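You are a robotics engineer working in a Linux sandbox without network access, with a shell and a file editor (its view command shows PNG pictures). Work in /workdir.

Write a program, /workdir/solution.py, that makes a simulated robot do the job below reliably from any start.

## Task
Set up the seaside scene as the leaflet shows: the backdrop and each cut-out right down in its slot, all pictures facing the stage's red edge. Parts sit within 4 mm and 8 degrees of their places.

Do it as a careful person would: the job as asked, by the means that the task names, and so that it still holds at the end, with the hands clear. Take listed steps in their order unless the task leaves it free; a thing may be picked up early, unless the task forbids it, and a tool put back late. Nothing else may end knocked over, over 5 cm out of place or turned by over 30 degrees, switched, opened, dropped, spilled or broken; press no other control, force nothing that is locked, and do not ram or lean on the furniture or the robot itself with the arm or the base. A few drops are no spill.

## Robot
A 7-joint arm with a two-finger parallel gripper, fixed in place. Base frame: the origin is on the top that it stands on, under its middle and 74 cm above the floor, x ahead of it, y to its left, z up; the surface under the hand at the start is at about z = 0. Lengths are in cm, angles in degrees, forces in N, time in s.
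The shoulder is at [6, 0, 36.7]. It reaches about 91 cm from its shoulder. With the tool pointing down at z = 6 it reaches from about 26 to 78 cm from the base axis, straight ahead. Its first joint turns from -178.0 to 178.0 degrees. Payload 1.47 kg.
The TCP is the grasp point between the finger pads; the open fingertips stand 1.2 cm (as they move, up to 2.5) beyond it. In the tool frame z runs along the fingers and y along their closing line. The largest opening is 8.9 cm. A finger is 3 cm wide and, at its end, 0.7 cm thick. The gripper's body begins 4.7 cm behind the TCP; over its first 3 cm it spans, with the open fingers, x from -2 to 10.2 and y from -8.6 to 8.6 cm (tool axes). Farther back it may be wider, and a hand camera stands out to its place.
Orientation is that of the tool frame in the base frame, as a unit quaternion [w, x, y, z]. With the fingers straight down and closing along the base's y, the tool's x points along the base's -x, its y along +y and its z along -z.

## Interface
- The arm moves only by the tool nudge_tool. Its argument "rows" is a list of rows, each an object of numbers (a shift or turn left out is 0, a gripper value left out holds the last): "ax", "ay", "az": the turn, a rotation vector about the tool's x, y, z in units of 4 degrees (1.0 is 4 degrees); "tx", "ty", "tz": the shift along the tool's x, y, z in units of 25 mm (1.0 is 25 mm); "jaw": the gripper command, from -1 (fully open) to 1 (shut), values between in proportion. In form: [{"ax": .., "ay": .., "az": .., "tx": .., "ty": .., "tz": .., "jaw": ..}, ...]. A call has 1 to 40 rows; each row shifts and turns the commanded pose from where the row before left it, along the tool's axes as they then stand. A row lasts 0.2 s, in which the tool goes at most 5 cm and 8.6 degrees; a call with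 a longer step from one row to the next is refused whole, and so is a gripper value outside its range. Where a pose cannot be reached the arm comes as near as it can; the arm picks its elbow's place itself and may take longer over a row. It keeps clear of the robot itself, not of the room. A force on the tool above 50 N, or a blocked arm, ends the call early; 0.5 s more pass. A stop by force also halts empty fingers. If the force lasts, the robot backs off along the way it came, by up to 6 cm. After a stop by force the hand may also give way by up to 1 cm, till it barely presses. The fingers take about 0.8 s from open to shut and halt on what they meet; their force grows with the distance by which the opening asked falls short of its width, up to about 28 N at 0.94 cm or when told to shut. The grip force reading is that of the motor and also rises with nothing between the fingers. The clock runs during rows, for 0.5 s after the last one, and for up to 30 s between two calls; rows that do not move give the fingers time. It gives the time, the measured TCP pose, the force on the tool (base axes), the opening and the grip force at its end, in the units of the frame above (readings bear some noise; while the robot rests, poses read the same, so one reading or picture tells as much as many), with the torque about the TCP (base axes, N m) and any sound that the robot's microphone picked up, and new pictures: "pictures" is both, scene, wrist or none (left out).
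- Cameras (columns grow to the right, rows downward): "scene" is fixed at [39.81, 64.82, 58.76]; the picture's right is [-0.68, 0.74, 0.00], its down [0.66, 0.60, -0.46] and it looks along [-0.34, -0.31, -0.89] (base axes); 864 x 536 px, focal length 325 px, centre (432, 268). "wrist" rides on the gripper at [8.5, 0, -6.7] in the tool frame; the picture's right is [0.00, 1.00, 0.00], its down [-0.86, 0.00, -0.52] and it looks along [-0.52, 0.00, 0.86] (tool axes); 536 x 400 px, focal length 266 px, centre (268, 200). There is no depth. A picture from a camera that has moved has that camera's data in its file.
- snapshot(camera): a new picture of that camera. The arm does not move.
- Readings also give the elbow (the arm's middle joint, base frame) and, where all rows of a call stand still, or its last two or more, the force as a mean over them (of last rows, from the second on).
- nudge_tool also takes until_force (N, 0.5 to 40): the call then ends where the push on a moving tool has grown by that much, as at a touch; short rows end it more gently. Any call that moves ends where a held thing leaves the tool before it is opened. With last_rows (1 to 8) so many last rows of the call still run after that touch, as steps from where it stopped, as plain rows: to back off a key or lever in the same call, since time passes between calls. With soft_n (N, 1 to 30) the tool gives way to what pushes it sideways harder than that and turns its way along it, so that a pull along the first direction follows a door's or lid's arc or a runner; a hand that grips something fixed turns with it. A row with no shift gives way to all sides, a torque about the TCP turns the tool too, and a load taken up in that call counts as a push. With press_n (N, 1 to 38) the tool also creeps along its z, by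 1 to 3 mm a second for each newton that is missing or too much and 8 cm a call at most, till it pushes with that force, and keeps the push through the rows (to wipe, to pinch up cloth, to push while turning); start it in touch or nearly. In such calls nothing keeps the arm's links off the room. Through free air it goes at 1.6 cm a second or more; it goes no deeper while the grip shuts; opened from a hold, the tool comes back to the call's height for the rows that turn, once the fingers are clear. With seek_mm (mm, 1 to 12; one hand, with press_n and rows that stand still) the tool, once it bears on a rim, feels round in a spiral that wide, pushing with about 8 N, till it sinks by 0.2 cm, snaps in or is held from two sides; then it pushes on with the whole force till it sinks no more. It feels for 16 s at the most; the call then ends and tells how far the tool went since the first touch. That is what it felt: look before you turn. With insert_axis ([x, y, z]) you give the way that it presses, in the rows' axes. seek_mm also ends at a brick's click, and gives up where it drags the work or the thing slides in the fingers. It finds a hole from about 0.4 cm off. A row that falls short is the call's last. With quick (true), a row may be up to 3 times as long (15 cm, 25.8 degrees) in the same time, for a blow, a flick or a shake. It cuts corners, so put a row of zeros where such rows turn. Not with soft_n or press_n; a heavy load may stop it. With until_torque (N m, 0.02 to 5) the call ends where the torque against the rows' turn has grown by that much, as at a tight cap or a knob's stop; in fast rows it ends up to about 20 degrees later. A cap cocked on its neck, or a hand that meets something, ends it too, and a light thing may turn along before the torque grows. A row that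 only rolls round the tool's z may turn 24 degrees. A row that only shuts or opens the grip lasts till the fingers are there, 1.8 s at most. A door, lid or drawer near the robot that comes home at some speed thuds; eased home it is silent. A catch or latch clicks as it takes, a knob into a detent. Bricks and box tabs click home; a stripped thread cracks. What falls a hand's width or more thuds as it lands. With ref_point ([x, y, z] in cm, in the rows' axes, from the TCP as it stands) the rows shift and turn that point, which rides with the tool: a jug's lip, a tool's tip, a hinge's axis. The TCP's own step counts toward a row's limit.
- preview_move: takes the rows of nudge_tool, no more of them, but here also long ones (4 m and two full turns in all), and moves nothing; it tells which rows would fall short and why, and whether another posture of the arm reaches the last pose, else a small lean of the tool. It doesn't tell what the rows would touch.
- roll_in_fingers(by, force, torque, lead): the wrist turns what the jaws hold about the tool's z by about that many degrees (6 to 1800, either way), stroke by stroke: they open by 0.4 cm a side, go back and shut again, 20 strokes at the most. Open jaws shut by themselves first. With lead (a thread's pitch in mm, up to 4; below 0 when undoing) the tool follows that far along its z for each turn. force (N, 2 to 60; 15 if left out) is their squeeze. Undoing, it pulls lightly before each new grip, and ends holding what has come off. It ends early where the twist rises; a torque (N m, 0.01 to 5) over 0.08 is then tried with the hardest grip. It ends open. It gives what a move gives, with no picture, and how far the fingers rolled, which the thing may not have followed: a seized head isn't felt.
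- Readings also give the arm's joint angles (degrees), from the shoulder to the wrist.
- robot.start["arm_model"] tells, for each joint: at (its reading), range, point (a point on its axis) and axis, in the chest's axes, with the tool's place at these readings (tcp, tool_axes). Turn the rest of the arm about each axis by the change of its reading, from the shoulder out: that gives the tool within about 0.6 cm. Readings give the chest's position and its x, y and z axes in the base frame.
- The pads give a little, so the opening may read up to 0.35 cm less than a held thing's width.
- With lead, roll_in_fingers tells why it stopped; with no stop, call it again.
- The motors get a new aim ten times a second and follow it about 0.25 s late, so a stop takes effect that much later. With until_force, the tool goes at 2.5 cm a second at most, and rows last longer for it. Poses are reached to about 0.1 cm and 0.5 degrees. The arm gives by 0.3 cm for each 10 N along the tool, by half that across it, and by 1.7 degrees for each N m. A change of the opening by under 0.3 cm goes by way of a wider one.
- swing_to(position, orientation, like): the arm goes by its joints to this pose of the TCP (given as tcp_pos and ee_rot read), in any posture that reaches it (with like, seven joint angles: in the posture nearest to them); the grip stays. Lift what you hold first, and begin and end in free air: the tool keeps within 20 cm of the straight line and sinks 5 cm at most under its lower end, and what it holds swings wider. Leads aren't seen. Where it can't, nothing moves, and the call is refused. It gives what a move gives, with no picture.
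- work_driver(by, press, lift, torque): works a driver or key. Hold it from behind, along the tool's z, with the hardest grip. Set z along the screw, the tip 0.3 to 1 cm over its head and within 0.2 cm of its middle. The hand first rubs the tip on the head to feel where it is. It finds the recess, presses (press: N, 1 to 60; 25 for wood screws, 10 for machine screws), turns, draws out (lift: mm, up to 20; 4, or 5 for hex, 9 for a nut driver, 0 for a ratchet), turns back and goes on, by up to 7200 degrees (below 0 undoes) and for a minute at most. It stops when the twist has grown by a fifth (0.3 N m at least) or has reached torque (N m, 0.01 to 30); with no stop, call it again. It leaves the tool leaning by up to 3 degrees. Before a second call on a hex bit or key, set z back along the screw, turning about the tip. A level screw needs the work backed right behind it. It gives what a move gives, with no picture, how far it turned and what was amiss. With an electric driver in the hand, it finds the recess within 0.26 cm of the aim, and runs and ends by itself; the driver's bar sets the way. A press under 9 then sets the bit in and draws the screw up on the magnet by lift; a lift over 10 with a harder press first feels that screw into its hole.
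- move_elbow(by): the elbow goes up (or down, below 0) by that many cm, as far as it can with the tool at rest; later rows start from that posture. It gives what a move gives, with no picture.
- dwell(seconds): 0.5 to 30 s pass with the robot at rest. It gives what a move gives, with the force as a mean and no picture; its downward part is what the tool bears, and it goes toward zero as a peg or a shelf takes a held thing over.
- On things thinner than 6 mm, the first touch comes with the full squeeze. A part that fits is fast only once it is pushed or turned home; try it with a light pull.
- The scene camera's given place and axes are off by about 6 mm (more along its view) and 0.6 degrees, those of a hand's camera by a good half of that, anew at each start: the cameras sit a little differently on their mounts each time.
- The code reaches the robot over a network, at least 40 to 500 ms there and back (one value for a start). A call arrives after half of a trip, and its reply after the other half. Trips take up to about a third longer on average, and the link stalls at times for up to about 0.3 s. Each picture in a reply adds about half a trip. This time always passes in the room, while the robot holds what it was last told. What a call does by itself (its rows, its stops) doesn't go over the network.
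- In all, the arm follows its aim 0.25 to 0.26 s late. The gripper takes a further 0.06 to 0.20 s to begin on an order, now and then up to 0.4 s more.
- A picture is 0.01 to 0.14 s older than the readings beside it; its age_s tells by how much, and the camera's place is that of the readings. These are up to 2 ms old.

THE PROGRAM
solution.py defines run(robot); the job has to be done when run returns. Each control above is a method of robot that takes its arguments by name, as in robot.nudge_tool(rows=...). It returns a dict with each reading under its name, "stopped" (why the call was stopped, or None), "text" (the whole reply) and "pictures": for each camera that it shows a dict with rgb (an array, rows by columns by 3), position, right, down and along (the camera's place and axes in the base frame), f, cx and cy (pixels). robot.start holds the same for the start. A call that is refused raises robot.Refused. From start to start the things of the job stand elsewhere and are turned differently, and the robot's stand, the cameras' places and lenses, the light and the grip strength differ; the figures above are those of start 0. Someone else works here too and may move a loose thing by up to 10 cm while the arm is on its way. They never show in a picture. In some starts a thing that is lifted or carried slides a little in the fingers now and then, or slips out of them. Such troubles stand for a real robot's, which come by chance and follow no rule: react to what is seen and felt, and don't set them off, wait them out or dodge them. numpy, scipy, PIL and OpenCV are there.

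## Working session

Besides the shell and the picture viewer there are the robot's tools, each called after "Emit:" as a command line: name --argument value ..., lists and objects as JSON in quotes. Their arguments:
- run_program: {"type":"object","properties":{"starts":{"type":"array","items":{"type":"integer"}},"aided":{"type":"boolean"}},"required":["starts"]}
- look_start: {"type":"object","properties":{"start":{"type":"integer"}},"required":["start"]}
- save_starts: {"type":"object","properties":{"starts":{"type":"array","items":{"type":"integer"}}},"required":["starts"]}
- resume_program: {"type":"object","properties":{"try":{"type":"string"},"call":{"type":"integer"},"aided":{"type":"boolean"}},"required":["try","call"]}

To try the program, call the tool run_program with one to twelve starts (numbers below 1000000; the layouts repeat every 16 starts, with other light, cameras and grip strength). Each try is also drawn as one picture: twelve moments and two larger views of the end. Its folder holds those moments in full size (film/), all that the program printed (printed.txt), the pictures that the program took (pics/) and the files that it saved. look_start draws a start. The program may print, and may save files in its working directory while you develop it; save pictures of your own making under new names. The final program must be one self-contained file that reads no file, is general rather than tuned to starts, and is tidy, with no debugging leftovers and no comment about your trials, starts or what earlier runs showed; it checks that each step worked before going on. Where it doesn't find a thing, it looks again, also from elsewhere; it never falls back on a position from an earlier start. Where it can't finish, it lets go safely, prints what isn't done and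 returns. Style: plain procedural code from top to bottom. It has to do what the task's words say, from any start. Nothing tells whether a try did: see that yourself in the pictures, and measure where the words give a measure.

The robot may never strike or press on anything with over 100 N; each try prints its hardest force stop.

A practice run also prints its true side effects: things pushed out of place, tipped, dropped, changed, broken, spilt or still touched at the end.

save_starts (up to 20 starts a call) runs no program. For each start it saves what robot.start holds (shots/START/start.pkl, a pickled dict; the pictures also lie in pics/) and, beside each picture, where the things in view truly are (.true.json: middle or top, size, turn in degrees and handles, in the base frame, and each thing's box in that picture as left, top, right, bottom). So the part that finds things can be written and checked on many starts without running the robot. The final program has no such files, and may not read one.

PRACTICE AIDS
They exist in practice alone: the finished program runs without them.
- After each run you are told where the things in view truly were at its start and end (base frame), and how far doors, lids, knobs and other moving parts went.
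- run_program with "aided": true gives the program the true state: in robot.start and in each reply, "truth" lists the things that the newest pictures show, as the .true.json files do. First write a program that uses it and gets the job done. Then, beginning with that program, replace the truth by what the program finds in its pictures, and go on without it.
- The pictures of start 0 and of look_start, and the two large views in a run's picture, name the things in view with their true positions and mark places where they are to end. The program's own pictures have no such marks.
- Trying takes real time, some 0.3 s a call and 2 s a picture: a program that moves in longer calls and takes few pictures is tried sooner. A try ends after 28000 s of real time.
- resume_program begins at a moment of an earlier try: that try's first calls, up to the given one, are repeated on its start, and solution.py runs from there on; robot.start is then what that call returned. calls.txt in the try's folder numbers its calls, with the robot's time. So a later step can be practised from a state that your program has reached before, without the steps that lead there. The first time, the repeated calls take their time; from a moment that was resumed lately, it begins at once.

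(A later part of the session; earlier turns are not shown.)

```bash
cd /workdir; ls; wc -l dev/*.py; cat dev/build.sh; cat dev/a_head.py
```

```text
dev
pics
runs
shots
solution.py
start0
    37 dev/a_head.py
    51 dev/aided1.py
    69 dev/aided2.py
    76 dev/aided3.py
    34 dev/b_prints.py
    30 dev/base2.py
   245 dev/c_geom.py
    34 dev/common.py
   383 dev/d_see.py
   325 dev/e_act.py
    38 dev/ev.py
    15 dev/exp_data.py
    51 dev/exp_drop.py
    52 dev/exp_ins.py
    39 dev/exp_model.py
  1024 dev/final.py
    10 dev/mont.py
    22 dev/off.py
    43 dev/prints.py
    10 dev/slips.py
    24 dev/tex.py
    61 dev/v1.py
   114 dev/v2.py
    16 dev/vis.py
    69 dev/z_dev.py
  2872 total
#!/bin/sh
cd /workdir/dev; cat a_head.py b_prints.py c_geom.py d_see.py e_act.py > final.py
if [ "$1" = final ]; then cp final.py ../solution.py; else cat final.py z_dev.py $1 > ../solution.py; fi
"""Sets up the seaside scene: backdrop first, then the cut-outs row by row, as the leaflet's steps show.

Lengths are in cm and angles in degrees; a pose is a 4 x 4 matrix in the base frame.
The stage's frame lies in the middle of its top, with x pointing away from the red edge and z up.
A part's frame lies where its tab begins, with its picture facing -x and its top towards z.
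"""
from functools import cache
from itertools import islice, product
from types import SimpleNamespace

import cv2
import numpy as np
from numpy.linalg import inv, norm
from scipy.optimize import least_squares
from scipy.spatial.transform import Rotation

# The leaflet: each part and its slot in the stage's frame, in the order of the steps.
LEAFLET = {
    "backdrop": (8, 0),
    "pine tree": (3, -10.5), "balloon": (3, -3.5), "lighthouse": (3, 10.5),
    "beach hut": (-2, -10.5), "sailing boat": (-2, 3.5),
    "sandcastle": (-7, 3.5), "parasol": (-7, -3.5), "camper van": (-7, 10.5),
}
# The stage's slots: middle and half the length of the mouth.
SLOTS = [(x, y, 1.7) for x in (-7, -2, 3) for y in (-10.5, -3.5, 3.5, 10.5)] + [(8, 0, 10.3)]
THICK, TAB = 0.6, 1.4                       # a part's thickness and its tab's length
RACK, BOARD, TABLE = -0.6, -2.2, -3.3       # heights of their tops, from the stage's top
SHOULDER = np.array([6.0, 0])                # where the arm's first joint stands
OPEN = 1.6                                  # the opening with which the empty hand travels
BLURS = (0.12, 0.3, 0.7)                    # the fine, middle and coarse scale of matching

PAINTS = dict(
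    white=(235, 235, 235), black=(55, 55, 55), red=(190, 58, 50), sand=(200, 174, 99), orange=(235, 120, 46),
    yellow=(250, 205, 70), brown=(100, 72, 40), green=(48, 100, 58), hill=(90, 128, 75), blue=(60, 105, 170),
    haze=(156, 194, 225), teal=(53, 135, 131), pink=(214, 90, 140), sky=(121, 167, 208), sea=(63, 119, 150),
    wood=(225, 190, 145), cream=(225, 202, 162), shade=(110, 98, 78))
```

```bash
cd /workdir; cat dev/c_geom.py
```

```text
# ---------------------------------------------------------------- poses and shapes

def pose(shift=(0, 0, 0), turn=(0, 0, 0)):
    """The pose, or stack of poses, with this shift and this rotation vector."""
    shift, turn = np.broadcast_arrays(np.array(shift, float), np.array(turn, float))
    result = np.tile(np.eye(4), (*shift.shape[:-1], 1, 1))
    rotations = Rotation.from_rotvec(np.radians(turn).reshape(-1, 3)).as_matrix()
    result[..., :3, :3] = rotations.reshape(*shift.shape, 3)
    result[..., :3, 3] = shift
    return result


def apply(frame, points):
    return np.asarray(points) @ frame[:3, :3].T + frame[:3, 3]


def turn_of(frame):
    return np.degrees(Rotation.from_matrix(frame[..., :3, :3]).as_rotvec())


def heading(vector):
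    return np.degrees(np.arctan2(vector[1], vector[0]))


def tilt(tool):
    """How far the fingers point away from straight down."""
    return np.degrees(np.arccos(np.clip(-tool[..., 2, 2], -1, 1)))


def raised(frame, by):
    return pose((0, 0, by)) @ frame


def turned(frame, about, turn):
    """The frame turned about a point of its own."""
    return frame @ pose(about, turn) @ pose(-np.array(about, float))


def pointing_down(yaw):
    return pose(turn=(0, 0, yaw)) @ np.diag([-1.0, 1, -1, 1])


def between(start, goal, share):
    """The poses at these shares of the straight way from start to goal."""
    share = np.asarray(share, float)[..., None]
    result = start @ pose(turn=share * turn_of(inv(start) @ goal))
    result[..., :3, 3] += share * (goal[:3, 3] - start[:3, 3])
    return result


def path(start, goal, step):
    """Poses from start to goal, at most step cm and twice as many degrees apart."""
    change = inv(start) @ goal
    count = int(max(norm(change[:3, 3]) / step, norm(turn_of(change)) / (2 * step))) + 1
    return between(start, goal, np.linspace(0, 1, count + 1))


def grid(*axes):
    return np.array(list(product(*axes)), float)


def shapes(text):
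    """The coloured polygons of a print, in cm."""
    for entry in text.replace("\n", ";").split(";"):
        paint, *words = entry.split()
        points = np.array([word.split(",") for word in words if "," in word], float) / 10
        if words[0] == "|":
            points = np.vstack([points, points[::-1] * [-1, 1]])
        elif words[0] == "o":
            angles = np.linspace(0, 2 * np.pi, 16, endpoint=False)
            points = points[0] + points[1] * np.column_stack([np.cos(angles), np.sin(angles)])
        yield paint, points


def make_model(text, grain, tab):
    """Turns a print into coloured sample points and outline points at each scale, and into boxes."""
    polygons = list(shapes(text))
    outline = polygons[0][1]
    low, high = outline.min(0), outline.max(0)
    picture = np.zeros((*np.int32((high - low)[::-1] * 20) + 1, 4), np.float32)
    for paint, points in polygons:
        cv2.fillPoly(picture, [np.int32(np.round((points - low) * 20))], (*PAINTS[paint], 1))
    inside = cv2.distanceTransform(np.pad(np.uint8(picture[..., 3]), 1), cv2.DIST_L2, 3)[1:-1, 1:-1]
    ring = np.vstack([outline, outline[:1]]) * [-1, 1]
    length = np.append(0, np.cumsum(norm(np.diff(ring, axis=0), axis=1)))

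    def along_outline(places):
        return np.column_stack([np.interp(places, length, values, period=length[-1]) for values in ring.T])

    levels = []
    for blur, count in zip(grain * np.array(BLURS), (500, 120, 40)):
        soft = cv2.GaussianBlur(picture, (0, 0), 12 * blur)
        rows, cols = np.random.default_rng(0).permutation(np.argwhere(inside > 12 * blur))[:count].T
        places = np.linspace(0, length[-1], count // 4 + 12, endpoint=False)
        before, after = along_outline(places - blur), along_outline(places + blur)
        rim, normals = (before + after) / 2, (after - before)[:, ::-1] * [-1, 1]
        keep = rim[:, 1] > 0.05
        levels.append(SimpleNamespace(
            blur=blur, points=np.float32((np.column_stack([cols, rows]) / 20 + low) * [-1, 1]),
            colours=soft[rows, cols, :3] / soft[rows, cols, 3:], rim=np.float32(rim[keep]),
            normals=np.float32(normals / norm(normals, axis=1, keepdims=True))[keep]))
    rim = along_outline(np.linspace(0, length[-1], 600))
    boxes = [(-THICK / 2, -tab, -TAB, THICK / 2, tab, 0)]
    cuts = np.linspace(0, high[1], 5)
    for bottom, top in zip(cuts, cuts[1:]):
        sides = rim[(rim[:, 1] >= bottom) & (rim[:, 1] <= top), 0]
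        boxes.append((-THICK / 2, sides.min(), bottom, THICK / 2, sides.max(), top))
    foot = grid(np.linspace(-tab, tab, 21), np.linspace(-TAB, 0, 8))
    return SimpleNamespace(levels=levels, rim=np.vstack([rim, foot]), boxes=np.array(boxes), tab=tab, height=high[1], grain=grain,
                           middle=np.array([0, 0, high[1] / 2]))


MODELS = {name: make_model(text, *((2, 10.0) if name == "backdrop" else (1, 1.4))) for name, text in PRINTS.items()}
STAGE = make_model("cream | 150,0 150,200; red | 145,2 145,10" + "".join(
    f"; shade o {10 * y},{10 * x + 100} {11 * half},6" for x, y, half in SLOTS), 3, 0)
STAGE_PRINT = pose((-10, 0, -THICK / 2), (0, 90, 0))        # where that print lies in the stage's frame


# ---------------------------------------------------------------- clearance

def fingertip(gap):
    """How far the fingertips stand beyond the TCP at this opening."""
    return np.sqrt(5.5 ** 2 - (gap / 2 - 0.9) ** 2) - 3


def hand_boxes(gap):
    """Two fingers, then links, knuckles, body, plug, camera and wrist, as corners in the tool's frame."""
    tip, half, knuckle = fingertip(gap), gap / 2, 5.3 + 0.38 * gap
    return np.array([
        (-1.5, half, tip - 3.8, 1.5, half + 1.2, tip), (-1.5, -half - 1.2, tip - 3.8, 1.5, -half, tip),
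        (-1.5, -half - 2.8, -5, 1.5, half + 2.8, tip - 4.2), (-0.8, -knuckle, -9, 0.8, knuckle, tip - 6.05),
        (-3, -5.3, -16, 3, 5.3, -4.7), (-5.8, -2, -13, 0, 2, -7.8), (0, -1.6, -12, 10.8, 1.6, -6),
        (-5, -5, -28, 5, 5, -15)])


def solids(frame, corners):
    """Boxes with these corners in that frame, as their poses and half sizes."""
    corners = np.array(corners, float)
    return frame @ pose((corners[:, :3] + corners[:, 3:]) / 2), (corners[:, 3:] - corners[:, :3]) / 2


def joined(groups):
    return tuple(np.concatenate(items) for items in zip(*groups))


def obstacles(job, without=None, floor=BOARD):
    """The floor, the stage, the wall and the leaning leaflet behind it, the racks and the parts."""
    groups = [solids(job.stage, [(-99, -99, -20, 99, 99, floor), (-10, -15, -9, 10, 15, 0), (37, -99, -9, 99, 99, 99)]),
              solids(job.stage @ pose((19.5, 0, TABLE), (0, 30, 0)), [(0, -99, 0, 20, 99, 32)])]
    for name, rack in job.racks.items():
        half = MODELS[name].tab + 2.3
        groups.append(solids(rack, [(-1.1, -half, -9, 1.1, half, 0)]))
    groups += [solids(where, MODELS[name].boxes) for name, where in job.where.items() if name != without]
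    return joined(groups)


def distances(tool, moving, fixed):
    """For each fixed box, its least distance from the boxes that ride with the tool; below 0 where they meet."""
    relative = inv(tool @ moving[0])[:, None] @ fixed[0]
    axes, offset = relative[..., :3, :3], relative[..., :3, 3]
    ours = abs(offset) - moving[1][:, None] - np.einsum("abij,bj->abi", abs(axes), fixed[1])
    theirs = abs(np.einsum("abij,abi->abj", axes, offset)) - fixed[1] - np.einsum("abij,ai->abj", abs(axes), moving[1])
    return np.maximum(ours.max(-1), theirs.max(-1)).min(0)


def clearance(tools, moving, fixed):
    return min(distances(tool, moving, fixed).min() for tool in np.reshape(tools, (-1, 4, 4)))


def wrist_turn(tool):
    """About how far the last joint stands from the middle of its range."""
    return (heading(tool[:3, 0]) - heading(tool[:2, 3] - SHOULDER) + 180) % 360 - 180


def route(job, start, goal, moving, fixed):
    """The lowest clear way from start to goal: straight, or through a lane between the rows. None if there is none."""
    margin = np.minimum(0.8, np.minimum(distances(start, moving, fixed), distances(goal, moving, fixed)) - 0.1)
    turning = norm(turn_of(inv(start) @ goal)) > 20
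    lanes = [] if turning else sorted(np.arange(-12, 12.0), key=lambda x: abs(x - (inv(job.stage) @ goal)[0, 3]))
    for rise in range(0, 22, 3):
        height = max(start[2, 3], goal[2, 3]) + rise
        first, last = (raised(end, height - end[2, 3]) for end in (start, goal))
        for lane in [None] + lanes:
            ways = [start, first, last, goal]
            if lane is not None:
                ways[2:2] = [pose((lane - (inv(job.stage) @ end)[0, 3]) * job.stage[:3, 0]) @ end for end in (first, last)]
            elif abs(wrist_turn(start) - wrist_turn(goal)) > 130:
                middle = (first[:3, 3] + last[:3, 3]) / 2
                ways.insert(2, pose(middle) @ pointing_down(heading(SHOULDER - middle[:2]) + (wrist_turn(start) + wrist_turn(goal)) / 2))
            legs = [(a, b) for a, b in zip(ways, ways[1:]) if not np.allclose(a, b, atol=1e-3)]
            if all((distances(tool, moving, fixed) > margin).all() for a, b in legs[::-1] for tool in path(a, b, 1.5)):
                return [b for a, b in legs]
    return None


# ---------------------------------------------------------------- moving

def note(job, reply):
    w, x, y, z = reply["ee_rot"]
    job.tool = pose(reply["tcp_pos"], np.degrees(Rotation.from_quat([x, y, z, w]).as_rotvec()))
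    job.gap, job.reply = reply["finger_gap"], reply


def rows_along(poses):
    changes = inv(np.array(poses[:-1])) @ np.array(poses[1:])
    values = np.hstack([changes[:, :3, 3] / 2.5, turn_of(changes) / 4])
    return [dict(zip(("tx", "ty", "tz", "ax", "ay", "az"), row)) for row in values.tolist()]


def move(job, goal, step=4.0, rest=0, **options):
    """Moves straight to the goal, keeps track of the commanded pose, and tells whether the tool got there."""
    poses = path(job.aim, goal, step)
    if len(poses) > 38:
        poses = between(job.aim, goal, np.linspace(0, 1, 38))
    note(job, job.robot.nudge_tool(rows=rows_along(poses) + [{}] * rest, **options))
    arrived = not job.reply["stopped"] and norm(job.tool[:3, 3] - goal[:3, 3]) < 0.7
    trust = min(0.8, 0.35 + norm(goal[:3, 3] - job.aim[:3, 3]) / 30)
    job.aim = between(goal, job.tool, trust) if arrived else job.tool
    return arrived


def follow(job, ways, step=4.0):
    """Goes through these poses; gives up at a stop, but not where the arm falls a little short."""
    return all(move(job, way, step) or not job.reply["stopped"] and norm((job.tool - way)[:3, 3]) < 2 for way in ways)


def set_gap(job, gap):
    note(job, job.robot.nudge_tool(rows=[{"jaw": float(np.clip(1 - 2 * gap / 8.9, -1, 1))}]))


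def in_reach(job, ways):
    poses = [job.aim]
    for way in ways:
        poses += list(path(poses[-1], way, 30 if len(poses) > 20 else 12)[1:])
    try:
        return job.robot.preview_move(rows=rows_along(poses))["text"].startswith("every row is in reach")
    except job.robot.Refused:
        return False


def lift_elbow(job):
    note(job, job.robot.move_elbow(by=30))
    job.aim = between(job.aim, job.tool, 0.7)
```

```bash
cd /workdir; cat dev/d_see.py
```

```text
# ---------------------------------------------------------------- looking

def newest_view(job):
    picture = job.reply["pictures"]["wrist"]
    camera = np.eye(4)
    camera[:3] = np.transpose([picture[key] for key in ("right", "down", "along", "position")])
    lens = np.array([[picture["f"], 0, picture["cx"] - 0.5], [0, picture["f"], picture["cy"] - 0.5], [0, 0, 1]])
    return SimpleNamespace(rgb=np.float32(picture["rgb"]), camera=camera, lens=lens, blurred={}, changed=None)


def look(job, target, bearing, elevation, distance, yaws=None):
    """A picture of the target, seen along this bearing from this far above the level; None if the arm can't take it."""
    sight = pose(turn=(0, 0, bearing))[:3, :3] @ [np.cos(np.radians(elevation)), 0, -np.sin(np.radians(elevation))]
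    hand, fixed = solids(np.eye(4), hand_boxes(OPEN)), obstacles(job)
    goals = []
    for yaw in yaws or bearing + np.arange(-180, 180, 30):
        camera = pointing_down(yaw) @ job.camera
        ray = camera[:3, :3] @ [0, -np.sin(0.25), np.cos(0.25)]
        axis = np.cross(ray, sight)
        camera = pose(turn=axis / (norm(axis) + 1e-9) * np.degrees(np.arccos(min(1, ray @ sight)))) @ camera
        camera[:3, 3] = target - distance * sight
        goals.append(camera @ inv(job.camera))
    goals.sort(key=lambda goal: norm(turn_of(inv(job.aim) @ goal)) + 1.5 * tilt(goal))
    for goal in goals[:4]:
        ways = route(job, job.aim, goal, hand, fixed) if clearance(goal, hand, fixed) > 2 else None
        if ways is not None and in_reach(job, ways + [goal]):
            if follow(job, ways[:-1]) and move(job, goal, rest=1, pictures="wrist"):
                return newest_view(job)
    return None


def look_round(job, target, directions, count, distance=24):
    """Pictures of the target from the first few of these bearings and elevations that the arm can take."""
    views = []
    for bearing, elevation in directions:
        view = look(job, target, bearing, elevation, distance) or look(job, target, bearing, elevation, distance + 8)
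        views += [view] if view else []
        if len(views) == count:
            break
    return views


def colours_at(picture, pixels):
    """The picture's colours at homogeneous pixel positions, given as [row, axis, column]."""
    depth = np.maximum(pixels[:, 2], 1)
    return cv2.remap(picture, np.float32(pixels[:, 0] / depth), np.float32(pixels[:, 1] / depth), cv2.INTER_LINEAR)


def pixels_of(job, view, frame, points):
    """Where rows of points, given in that frame, lie in the picture."""
    return np.swapaxes(apply(view.lens @ (inv(view.camera @ job.mount) @ frame)[:3], points), 1, 2)


def contrast(difference, hue, light):
    """The squared size of colour differences, in units of a change of hue and a change of brightness."""
    red, green, blue = np.moveaxis(difference, -1, 0)
    return ((red - green) ** 2 + (blue - green) ** 2) / np.float32(2 * hue ** 2) + ((red + green + blue) / (3 * light)) ** 2


def likeness(job, model, poses, views, level):
    """How well the pictures show the model at each pose, from 0 to 1: its print or bare back, and its outline."""
    if len(poses) > 2000:
        return np.concatenate([likeness(job, model, poses[i:i + 2000], views, level) for i in range(0, len(poses), 2000)])
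    samples = model.levels[level]
    total, weights, fresh = np.zeros(len(poses)), 0.3, np.ones(len(poses))
    for view in views:
        in_camera = inv(view.camera @ job.mount) @ poses
        eye = np.float32(-np.einsum("nij,ni->nj", in_camera[:, :3, :3], in_camera[:, :3, 3]))
        right, down, depth = (in_camera[:, :3] @ np.append(model.middle, 1)).T
        beside_fingers = (down < 0.05 * depth) | (abs(right) > 0.15 * depth + 0.9 * down)
        seen = (abs(right) < 0.95 * depth) & (abs(down) < 0.7 * depth) & beside_fingers
        weight = seen * np.clip(3 * abs(eye[:, 0]) / norm(eye - model.middle, axis=1) - 0.4, 0, 1)
        if view.changed is None:
            seen = weight > 0
        if not seen.any():
            continue
        to_pixels, eye = np.float32(view.lens @ in_camera[seen, :3]), eye[seen]
        face = np.sign(eye[:, :1]) * THICK / 2

        def sampled(picture, points, plane):
            return colours_at(picture, to_pixels[..., 1:3] @ points.T + to_pixels[..., 3:] + to_pixels[..., :1] * plane[:, None])

        if view.changed is not None:
            fresh[seen] = 0.15 + 0.85 * sampled(view.changed, samples.points, face).mean(1)
            continue
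        if samples.blur not in view.blurred:
            view.blurred[samples.blur] = cv2.GaussianBlur(view.rgb, (0, 0), 5 * samples.blur) / job.tint
        picture = view.blurred[samples.blur]
        found = sampled(picture, samples.points, face)
        wanted = np.where(face[:, None] < 0, samples.colours, np.float32(PAINTS["wood"]))
        found *= (wanted.mean((1, 2)) / (found.mean((1, 2)) + 1))[:, None, None]
        paint = (1 / (1 + contrast(found - wanted, np.where(face < 0, 22, 10), 55))).mean(1)
        found, wanted = (colours - colours.mean(1, keepdims=True) for colours in (found, wanted))
        apart, *spreads = (contrast(colours, 22, 55).mean(1) for colours in (found - wanted, found, wanted))
        pattern = np.where(face[:, 0] < 0, np.maximum(1 - apart / (sum(spreads) + 1e-3), 0), 0.7 / (1 + 3 * apart))
        wall_shows = eye[:, 1:] @ samples.normals.T > (samples.rim * samples.normals).sum(1)
        inner, outer = (sampled(picture, samples.rim + np.float32(side * samples.blur) * samples.normals, np.where(wall_shows, -face, face))
                        for side in (-0.8, 0.8))
        edge = 1 - (1 / (1 + contrast(np.log((inner + 8) / (outer + 8)), 0.06, 0.25))).mean(1)
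        doubt = 0.15 * (1 + level)
        total[seen] += weight[seen] * np.sqrt(paint) * edge * (doubt + (1 - doubt) * pattern)
        weights = weights + weight
    return fresh * total / weights


def best_pose(job, model, poses, views, freedom, schedule, pivot=(0, 0, 0)):
    """Keeps the likeliest poses and improves them by ever smaller random steps; gives the best and its likeness."""
    poses, pivot = np.reshape(poses, (-1, 4, 4)), pose(pivot)
    for level, keep, tries, step in schedule:
        poses = poses[np.argsort(-likeness(job, model, poses, views, level))[:keep]]
        for size in (step, 0.8 * step, 0.65 * step, 0.5 * step):
            steps = job.random.normal(size=(len(poses), tries, 6)) * size * np.array(freedom)
            steps[:, 0] = 0
            trials = poses[:, None] @ pivot @ pose(steps[..., :3], steps[..., 3:]) @ inv(pivot)
            scores = likeness(job, model, trials.reshape(-1, 4, 4), views, level).reshape(-1, tries)
            poses = trials[np.arange(len(poses)), scores.argmax(1)]
    return poses[scores.max(1).argmax()], scores.max()


# ---------------------------------------------------------------- finding the stage

def stage_edges():
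    """Points on the slots' mouths and on the stage's rim, and for each the direction from light to dark."""
    edges = [(10, y, 0, 1, 0, 0) for y in range(-14, 15, 2)]
    for side in (-1, 1):
        edges += [(x, 15 * side, 0, 0, side, 0) for x in range(-8, 10, 2)]
        for x, y, half in SLOTS:
            edges += [(x + 0.55 * side, y + d, 0, -side, 0, 0) for d in np.linspace(0.6 - half, half - 0.6, int(half) + 2)]
            edges += [(x + d, y + half * side, 0, 0, -side, 0) for d in (-0.15, 0.15)]
    return np.hsplit(np.array(edges, float), 2)


def fit_stage(job, views, calibrate=False):
    """Fits the stage's place to its edges in the pictures, and with calibrate the camera's seat on the hand too.

    Tells whether the edges agree; if they don't, nothing is changed.
    """
    points, normals = stage_edges()
    trial = SimpleNamespace(stage=job.stage, mount=job.mount)
    for reach in (0.9, 0.6, 0.3, 0.3):
        offsets = np.arange(-reach - 0.1, reach + 0.11, 0.025)
        sightings = []
        for view in views:
            colours = colours_at(view.rgb, pixels_of(trial, view, trial.stage, points[:, None] + offsets[:, None] * normals[:, None])) / job.tint
            light = colours[..., :2].mean(-1)
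            drop = light[:, :-8] - light[:, 8:]
            peak, size = drop.argmax(1), drop.max(1)
            bright = colours[np.arange(len(peak)), peak] + 1
            cream = contrast(np.log(bright / PAINTS["cream"]), 0.15, 99) < 1
            good = cream & (size > 0.2 * bright[:, 1]) & (light.min(1) > 5) & (peak > 0) & (peak < drop.shape[1] - 1)
            weights = np.maximum(drop - 0.7 * size[:, None], 1e-9) * (abs(np.arange(drop.shape[1]) - peak[:, None]) < 8)
            found = points + normals * (weights @ offsets[4:-4] / weights.sum(1))[:, None]
            sightings.append((view, good, apply(inv(view.camera @ trial.mount) @ trial.stage, found[good])))

        def changed(x):
            extra = x[4:] * calibrate
            return trial.stage @ pose((x[0], x[1], extra[0]), (0, 0, x[2])), trial.mount @ pose(extra[1:4], extra[4:])

        def misses(x):
            stage, mount = changed(x)
            result = [0.01 * x]
            for view, good, rays in sightings:
                camera = inv(stage) @ view.camera @ mount
                rays = rays @ camera[:3, :3].T
                hits = camera[:3, 3] - rays * camera[2, 3] / rays[:, 2:]
                result.append(((hits - points[good]) * normals[good]).sum(1) - x[3])
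            return np.concatenate(result)

        solution = least_squares(misses, np.zeros(11), loss="cauchy", f_scale=reach / 8)
        trial.stage, trial.mount = changed(solution.x)
    agree = abs(solution.fun[11:]) < (0.08 if job.calibrated or calibrate else 0.25)
    across = np.concatenate([normals[good, 0] == 0 for _, good, _ in sightings])
    if min((agree & across).sum(), (agree & ~across).sum()) < 8 or agree.mean() < 0.6:
        return False
    for name in job.seated:
        job.where[name] = trial.stage @ inv(job.stage) @ job.where[name]
    job.stage, job.mount = trial.stage, trial.mount
    return True


def spot_stage(job, view, around):
    """Searches one picture for the stage, turned any way, and tells whether it is there."""
    places = grid(np.arange(-40, 41, 1.5), np.arange(-40, 41, 1.5), [0], np.arange(0, 360, 8))
    poses = pose(places[:, :3] + around, places[:, 3:] * [0, 0, 1]) @ STAGE_PRINT
    found, score = best_pose(job, STAGE, poses, [view], (0, 1, 1, 4, 0, 0), [(2, 300, 12, 0.8), (1, 30, 30, 0.4), (0, 3, 60, 0.2)], STAGE.middle)
    if score < 0.2:
        return False
    found = found @ inv(STAGE_PRINT)
    for name in job.seated:
        job.where[name] = found @ inv(job.stage) @ job.where[name]
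    job.stage = found
    return True


def find_stage(job):
    """Looks down at the table, ever farther round the robot, till the stage shows."""
    first = heading(job.tool[:2, 3])
    for swing in (0, -30, 30, -60, 60, -90, 90, -120, -150):
        target = apply(pose(turn=(0, 0, first + swing)), (45, 0, -TABLE))
        view = look(job, target, first + swing, 85, 42)
        if view:
            pixels = view.rgb[::4, ::4].reshape(-1, 3) + 1
            white = np.median(pixels[pixels.min(1) >= np.percentile(pixels.min(1), 80)], axis=0)
            job.tint = np.float32(white / white[1])
            if spot_stage(job, view, target) and calibrate_camera(job):
                return True
    return False


def calibrate_camera(job):
    """Views the stage from several sides, to learn its place, the camera's true seat and the colour of the light."""
    front, views = heading(job.stage[:3, 0]), []
    for bearing, elevation, yaw in [(0, 85, 0), (25, 70, 25), (-135, 72, -40), (-100, 68, -150), (-25, 60, -90)]:
        view = look(job, job.stage[:3, 3], front + bearing, elevation, 27, [front + yaw, front + yaw / 2 - 40])
        if view and (views or spot_stage(job, view, job.stage[:3, 3])):
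            views.append(view)
    if len(views) < 3 or not fit_stage(job, views, calibrate=True):
        return False
    bare = grid((-4.5, 0.5, 5.5), range(-12, 13, 2), [0])[None]
    cream = np.concatenate([colours_at(view.rgb, pixels_of(job, view, job.stage, bare))[0] for view in views]) + 1
    job.tint = np.float32(np.median(cream / cream[:, 1:2], axis=0) * PAINTS["cream"][1] / PAINTS["cream"])
    job.calibrated, job.site = True, job.stage
    return True


def follow_stage(job, view):
    """Follows the stage, which is loose, in one picture; tells whether it shows there."""
    return fit_stage(job, [view]) or spot_stage(job, view, job.stage[:3, 3]) and fit_stage(job, [view])


def check_stage(job, views):
    """Follows the stage in these pictures, or else in new ones."""
    if views and fit_stage(job, views):
        return True
    for bearing, elevation in [(0, 75), (-60, 65), (60, 65)]:
        view = look(job, job.stage[:3, 3], heading(job.stage[:3, 0]) + bearing, elevation, 34)
        if view and follow_stage(job, view):
            return True
    return False


# ---------------------------------------------------------------- finding the parts

SURE = 0.19
FREE = (1, 1, 1, 12, 12, 12)
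FINE = [(1, 5, 40, 0.25), (0, 1, 120, 0.08), (0, 1, 120, 0.03)]


def find_racks(job):
    """Finds the parts where they stand on either side of the stage, looking again from elsewhere for any that is missing."""
    front, views = heading(job.stage[:3, 0]), []
    standing = job.stage @ pose(grid(np.arange(-20, 24, 0.6), np.arange(-40, 40, 0.6), [RACK]))
    for spot, turn, elevation in [(24, 0, 45), (-24, -35, 45), (24, 35, 40), (-24, -55, 35), (0, 0, 45), (-24, 0, 55), (32, 10, 55)]:
        target = apply(job.stage, (2, spot, 3))
        views += look_round(job, target, [(front + turn, elevation), (front + turn + np.sign(spot) * 20, elevation)], 1, 30)
        for name, model in MODELS.items():
            if name not in job.where and views:
                found, score = best_pose(job, model, standing, views[-1:], (1, 1, 0, 0, 0, 0), [(2, 60, 10, 0.4)] + FINE[:2])
                if score > SURE:
                    job.where[name] = job.racks[name] = found
        if len(job.where) == len(MODELS):
            return


def face_views(job, name, where):
    """Two pictures of the part's printed side if it stands, or of the side that is up if it lies."""
    facing = where[:3, 0] * (-1 if where[2, 0] > 0.3 else 1)
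    bearing, steep = heading(facing), abs(facing[2]) > 0.7
    turns = [(0, 40), (30, 58), (-30, 58), (-40, 35), (40, 35), (-55, 45), (55, 45), (0, 65), (-65, 30), (65, 30)]
    directions = [(heading(job.stage[:3, 0]) + turn, 65) for turn in (0, -100, 100, 180, -50, 50)] if steep else \
        [(bearing + turn, elevation) for turn, elevation in turns]
    return look_round(job, apply(where, MODELS[name].middle), directions, 2, 20 + 4 * MODELS[name].grain)


def measure(job, name, where, views):
    """The part's pose near the given one. If it stood upright and the pictures allow that, it is taken to stand so still."""
    model = MODELS[name]
    near = where @ pose(grid((-0.6, 0, 0.6), (-0.6, 0, 0.6), [0]))
    plain, plain_score = best_pose(job, model, near, views, (1, 1, 0, 0, 0, 0), FINE)
    free, score = best_pose(job, model, plain, views, FREE, FINE + FINE[1:], model.middle)
    return (plain, plain_score) if where[2, 2] > 0.9999 and plain_score > 0.88 * score else (free, score)


def survey(job):
    """A picture of the whole work from above, always from the same place."""
    lift_elbow(job)
    front = heading(job.site[:3, 0])
    view = look(job, apply(job.site, (1, 0, 0)), front, 88, 44, [front])
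    check_stage(job, [view] if view else [])
    return view


def mark_changes(job, name, before, after):
    """Marks what differs between two surveys; where the part stood before, that tells little."""
    turn = after.lens @ (inv(after.camera) @ before.camera)[:3, :3] @ inv(before.lens)
    old = cv2.warpPerspective(before.rgb, turn, before.rgb.shape[1::-1], borderMode=cv2.BORDER_REPLICATE)
    old, new = (np.log(cv2.GaussianBlur(rgb, (0, 0), 1.2) + 15) for rgb in (old, after.rgb))
    new -= np.median(new - old, axis=(0, 1))
    shifted = [np.roll(old, shift, (0, 1)) for shift in product((-1, 0, 1), repeat=2)]
    after.changed = np.float32(np.clip(np.min([contrast(new - other, 0.025, 0.2) for other in shifted], axis=0) - 0.4, 0, 1))
    if name in job.racks:
        corners = [(x, *point) for x in (-0.6, 0.6) for point in MODELS[name].rim[::10]]
        across, down, depth = pixels_of(job, after, job.racks[name], [corners])[0]
        cv2.fillConvexPoly(after.changed, cv2.convexHull(np.int32(np.column_stack([across, down]) / depth[:, None])), 0.4)


def likely_spots(job, model, after, around):
    """Where to search: first where the survey shows changes of the part's size, then ever farther afield."""
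    spots = []
    if after is not None:
        places = grid(np.arange(-30, 31), np.arange(-50, 51), [-1]).reshape(61, 101, 3)
        changed = cv2.GaussianBlur(colours_at(after.changed, pixels_of(job, after, job.stage, places)), (0, 0), 1.5 * model.grain ** 2)
        places = apply(job.stage, places)
        changed = changed / (30 + norm(places[..., :2] - around[:2], axis=2))
        for _ in range(3):
            spots.append((places[np.unravel_index(changed.argmax(), changed.shape)], 4 * model.grain))
            changed[norm(places - spots[-1][0], axis=2) < 5 * model.grain] = 0
    steps = [(0, 0), (-4, 16), (-4, -16), (-16, 0), (12, 0), (-4, 32), (-4, -32), (-18, 18), (-18, -18)]
    return spots + [(np.append(around[:2], job.stage[2, 3]) + job.stage[:3, :3] @ (*step, 0), 10) for step in steps]


def any_poses(job, model, around, radius, count=200000):
    """Random poses in which a fallen part may have come to rest near that point: flat, aslant or on edge."""
    random = job.random
    slant = random.normal(size=(count, 3)) * [1, 1, 0] * random.choice([0, 15, 55], (count, 1))
    poses = pose(turn=slant) @ pose(turn=random.uniform(0, 360, (count, 1)) * [0, 0, 1])
    poses = poses @ pose(turn=random.choice([-90, 90], (count, 1)) * [0, 1, 0])
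    lowest = (poses[:, 2, 1:3] @ cv2.convexHull(np.float32(model.rim))[:, 0].T).min(1) - abs(poses[:, 2, 0]) * THICK / 2
    poses[:, :2, 3] = around[:2] + random.uniform(-radius, radius, (count, 2)) - poses[:, :2, :3] @ model.middle
    poses[:, 2, 3] = job.stage[2, 3] + random.choice([0, 0, RACK, -TAB, BOARD, BOARD, TABLE], count) - lowest
    return np.concatenate([poses, [slot @ pose(turn=(0, 0, turn)) for slot in slots(job) for turn in (0, 180)]])


def search(job, name, around, before):
    """Searches for a part that is not where it was, in any pose; tells whether it was found."""
    model, front = MODELS[name], heading(job.stage[:3, 0])
    after = before and survey(job)
    if after:
        mark_changes(job, name, before, after)
    for target, radius in likely_spots(job, model, after, around):
        directions = [(front + turn, elevation) for turn, elevation in [(0, 52), (-90, 72), (90, 68), (-45, 55), (45, 55), (180, 80)]]
        views = look_round(job, target, directions, 3, 22 + radius)
        if views:
            schedule = [(2, 2000, 10, 0.5), (1, 300, 20, 0.3), (1, 30, 60, 0.15), (0, 6, 150, 0.08), (0, 1, 200, 0.04)]
            found, score = best_pose(job, model, any_poses(job, model, target, radius), views + [after] * bool(after), FREE, schedule, model.middle)
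            if score > 0.8 * SURE:
                job.where[name] = found
                if locate(job, name, views):
                    return True
    job.where.pop(name, None)
    return False


def locate(job, name, views=()):
    """Looks closely at the part where it was last seen; tells whether it is there."""
    views = face_views(job, name, job.where[name]) + list(views)
    found, score = measure(job, name, job.where[name], views)
    if score > SURE:
        job.where[name] = found
    return score > SURE


def slots(job):
    return [job.stage @ pose((x, y, 0)) for x, y, _ in SLOTS] + list(job.racks.values())


def place_of(job, name):
    return job.stage @ pose((*LEAFLET[name], 0))


def is_seated(job, name):
    """Looks whether the part stands right down in its slot."""
    views = face_views(job, name, place_of(job, name))
    check_stage(job, views)
    place = place_of(job, name)
    found, score = best_pose(job, MODELS[name], place, views, FREE, FINE + FINE[1:], MODELS[name].middle)
    _, seated_score = best_pose(job, MODELS[name], place, views, (0, 0.3, 0, 0, 10, 0), FINE[1:])
    error = inv(place) @ found
    seated = score > SURE and (seated_score > 0.93 * score or norm(error[1:3, 3]) < 0.25 and norm(turn_of(error)) < 5)
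    job.where[name] = place if seated else found
    return seated
```

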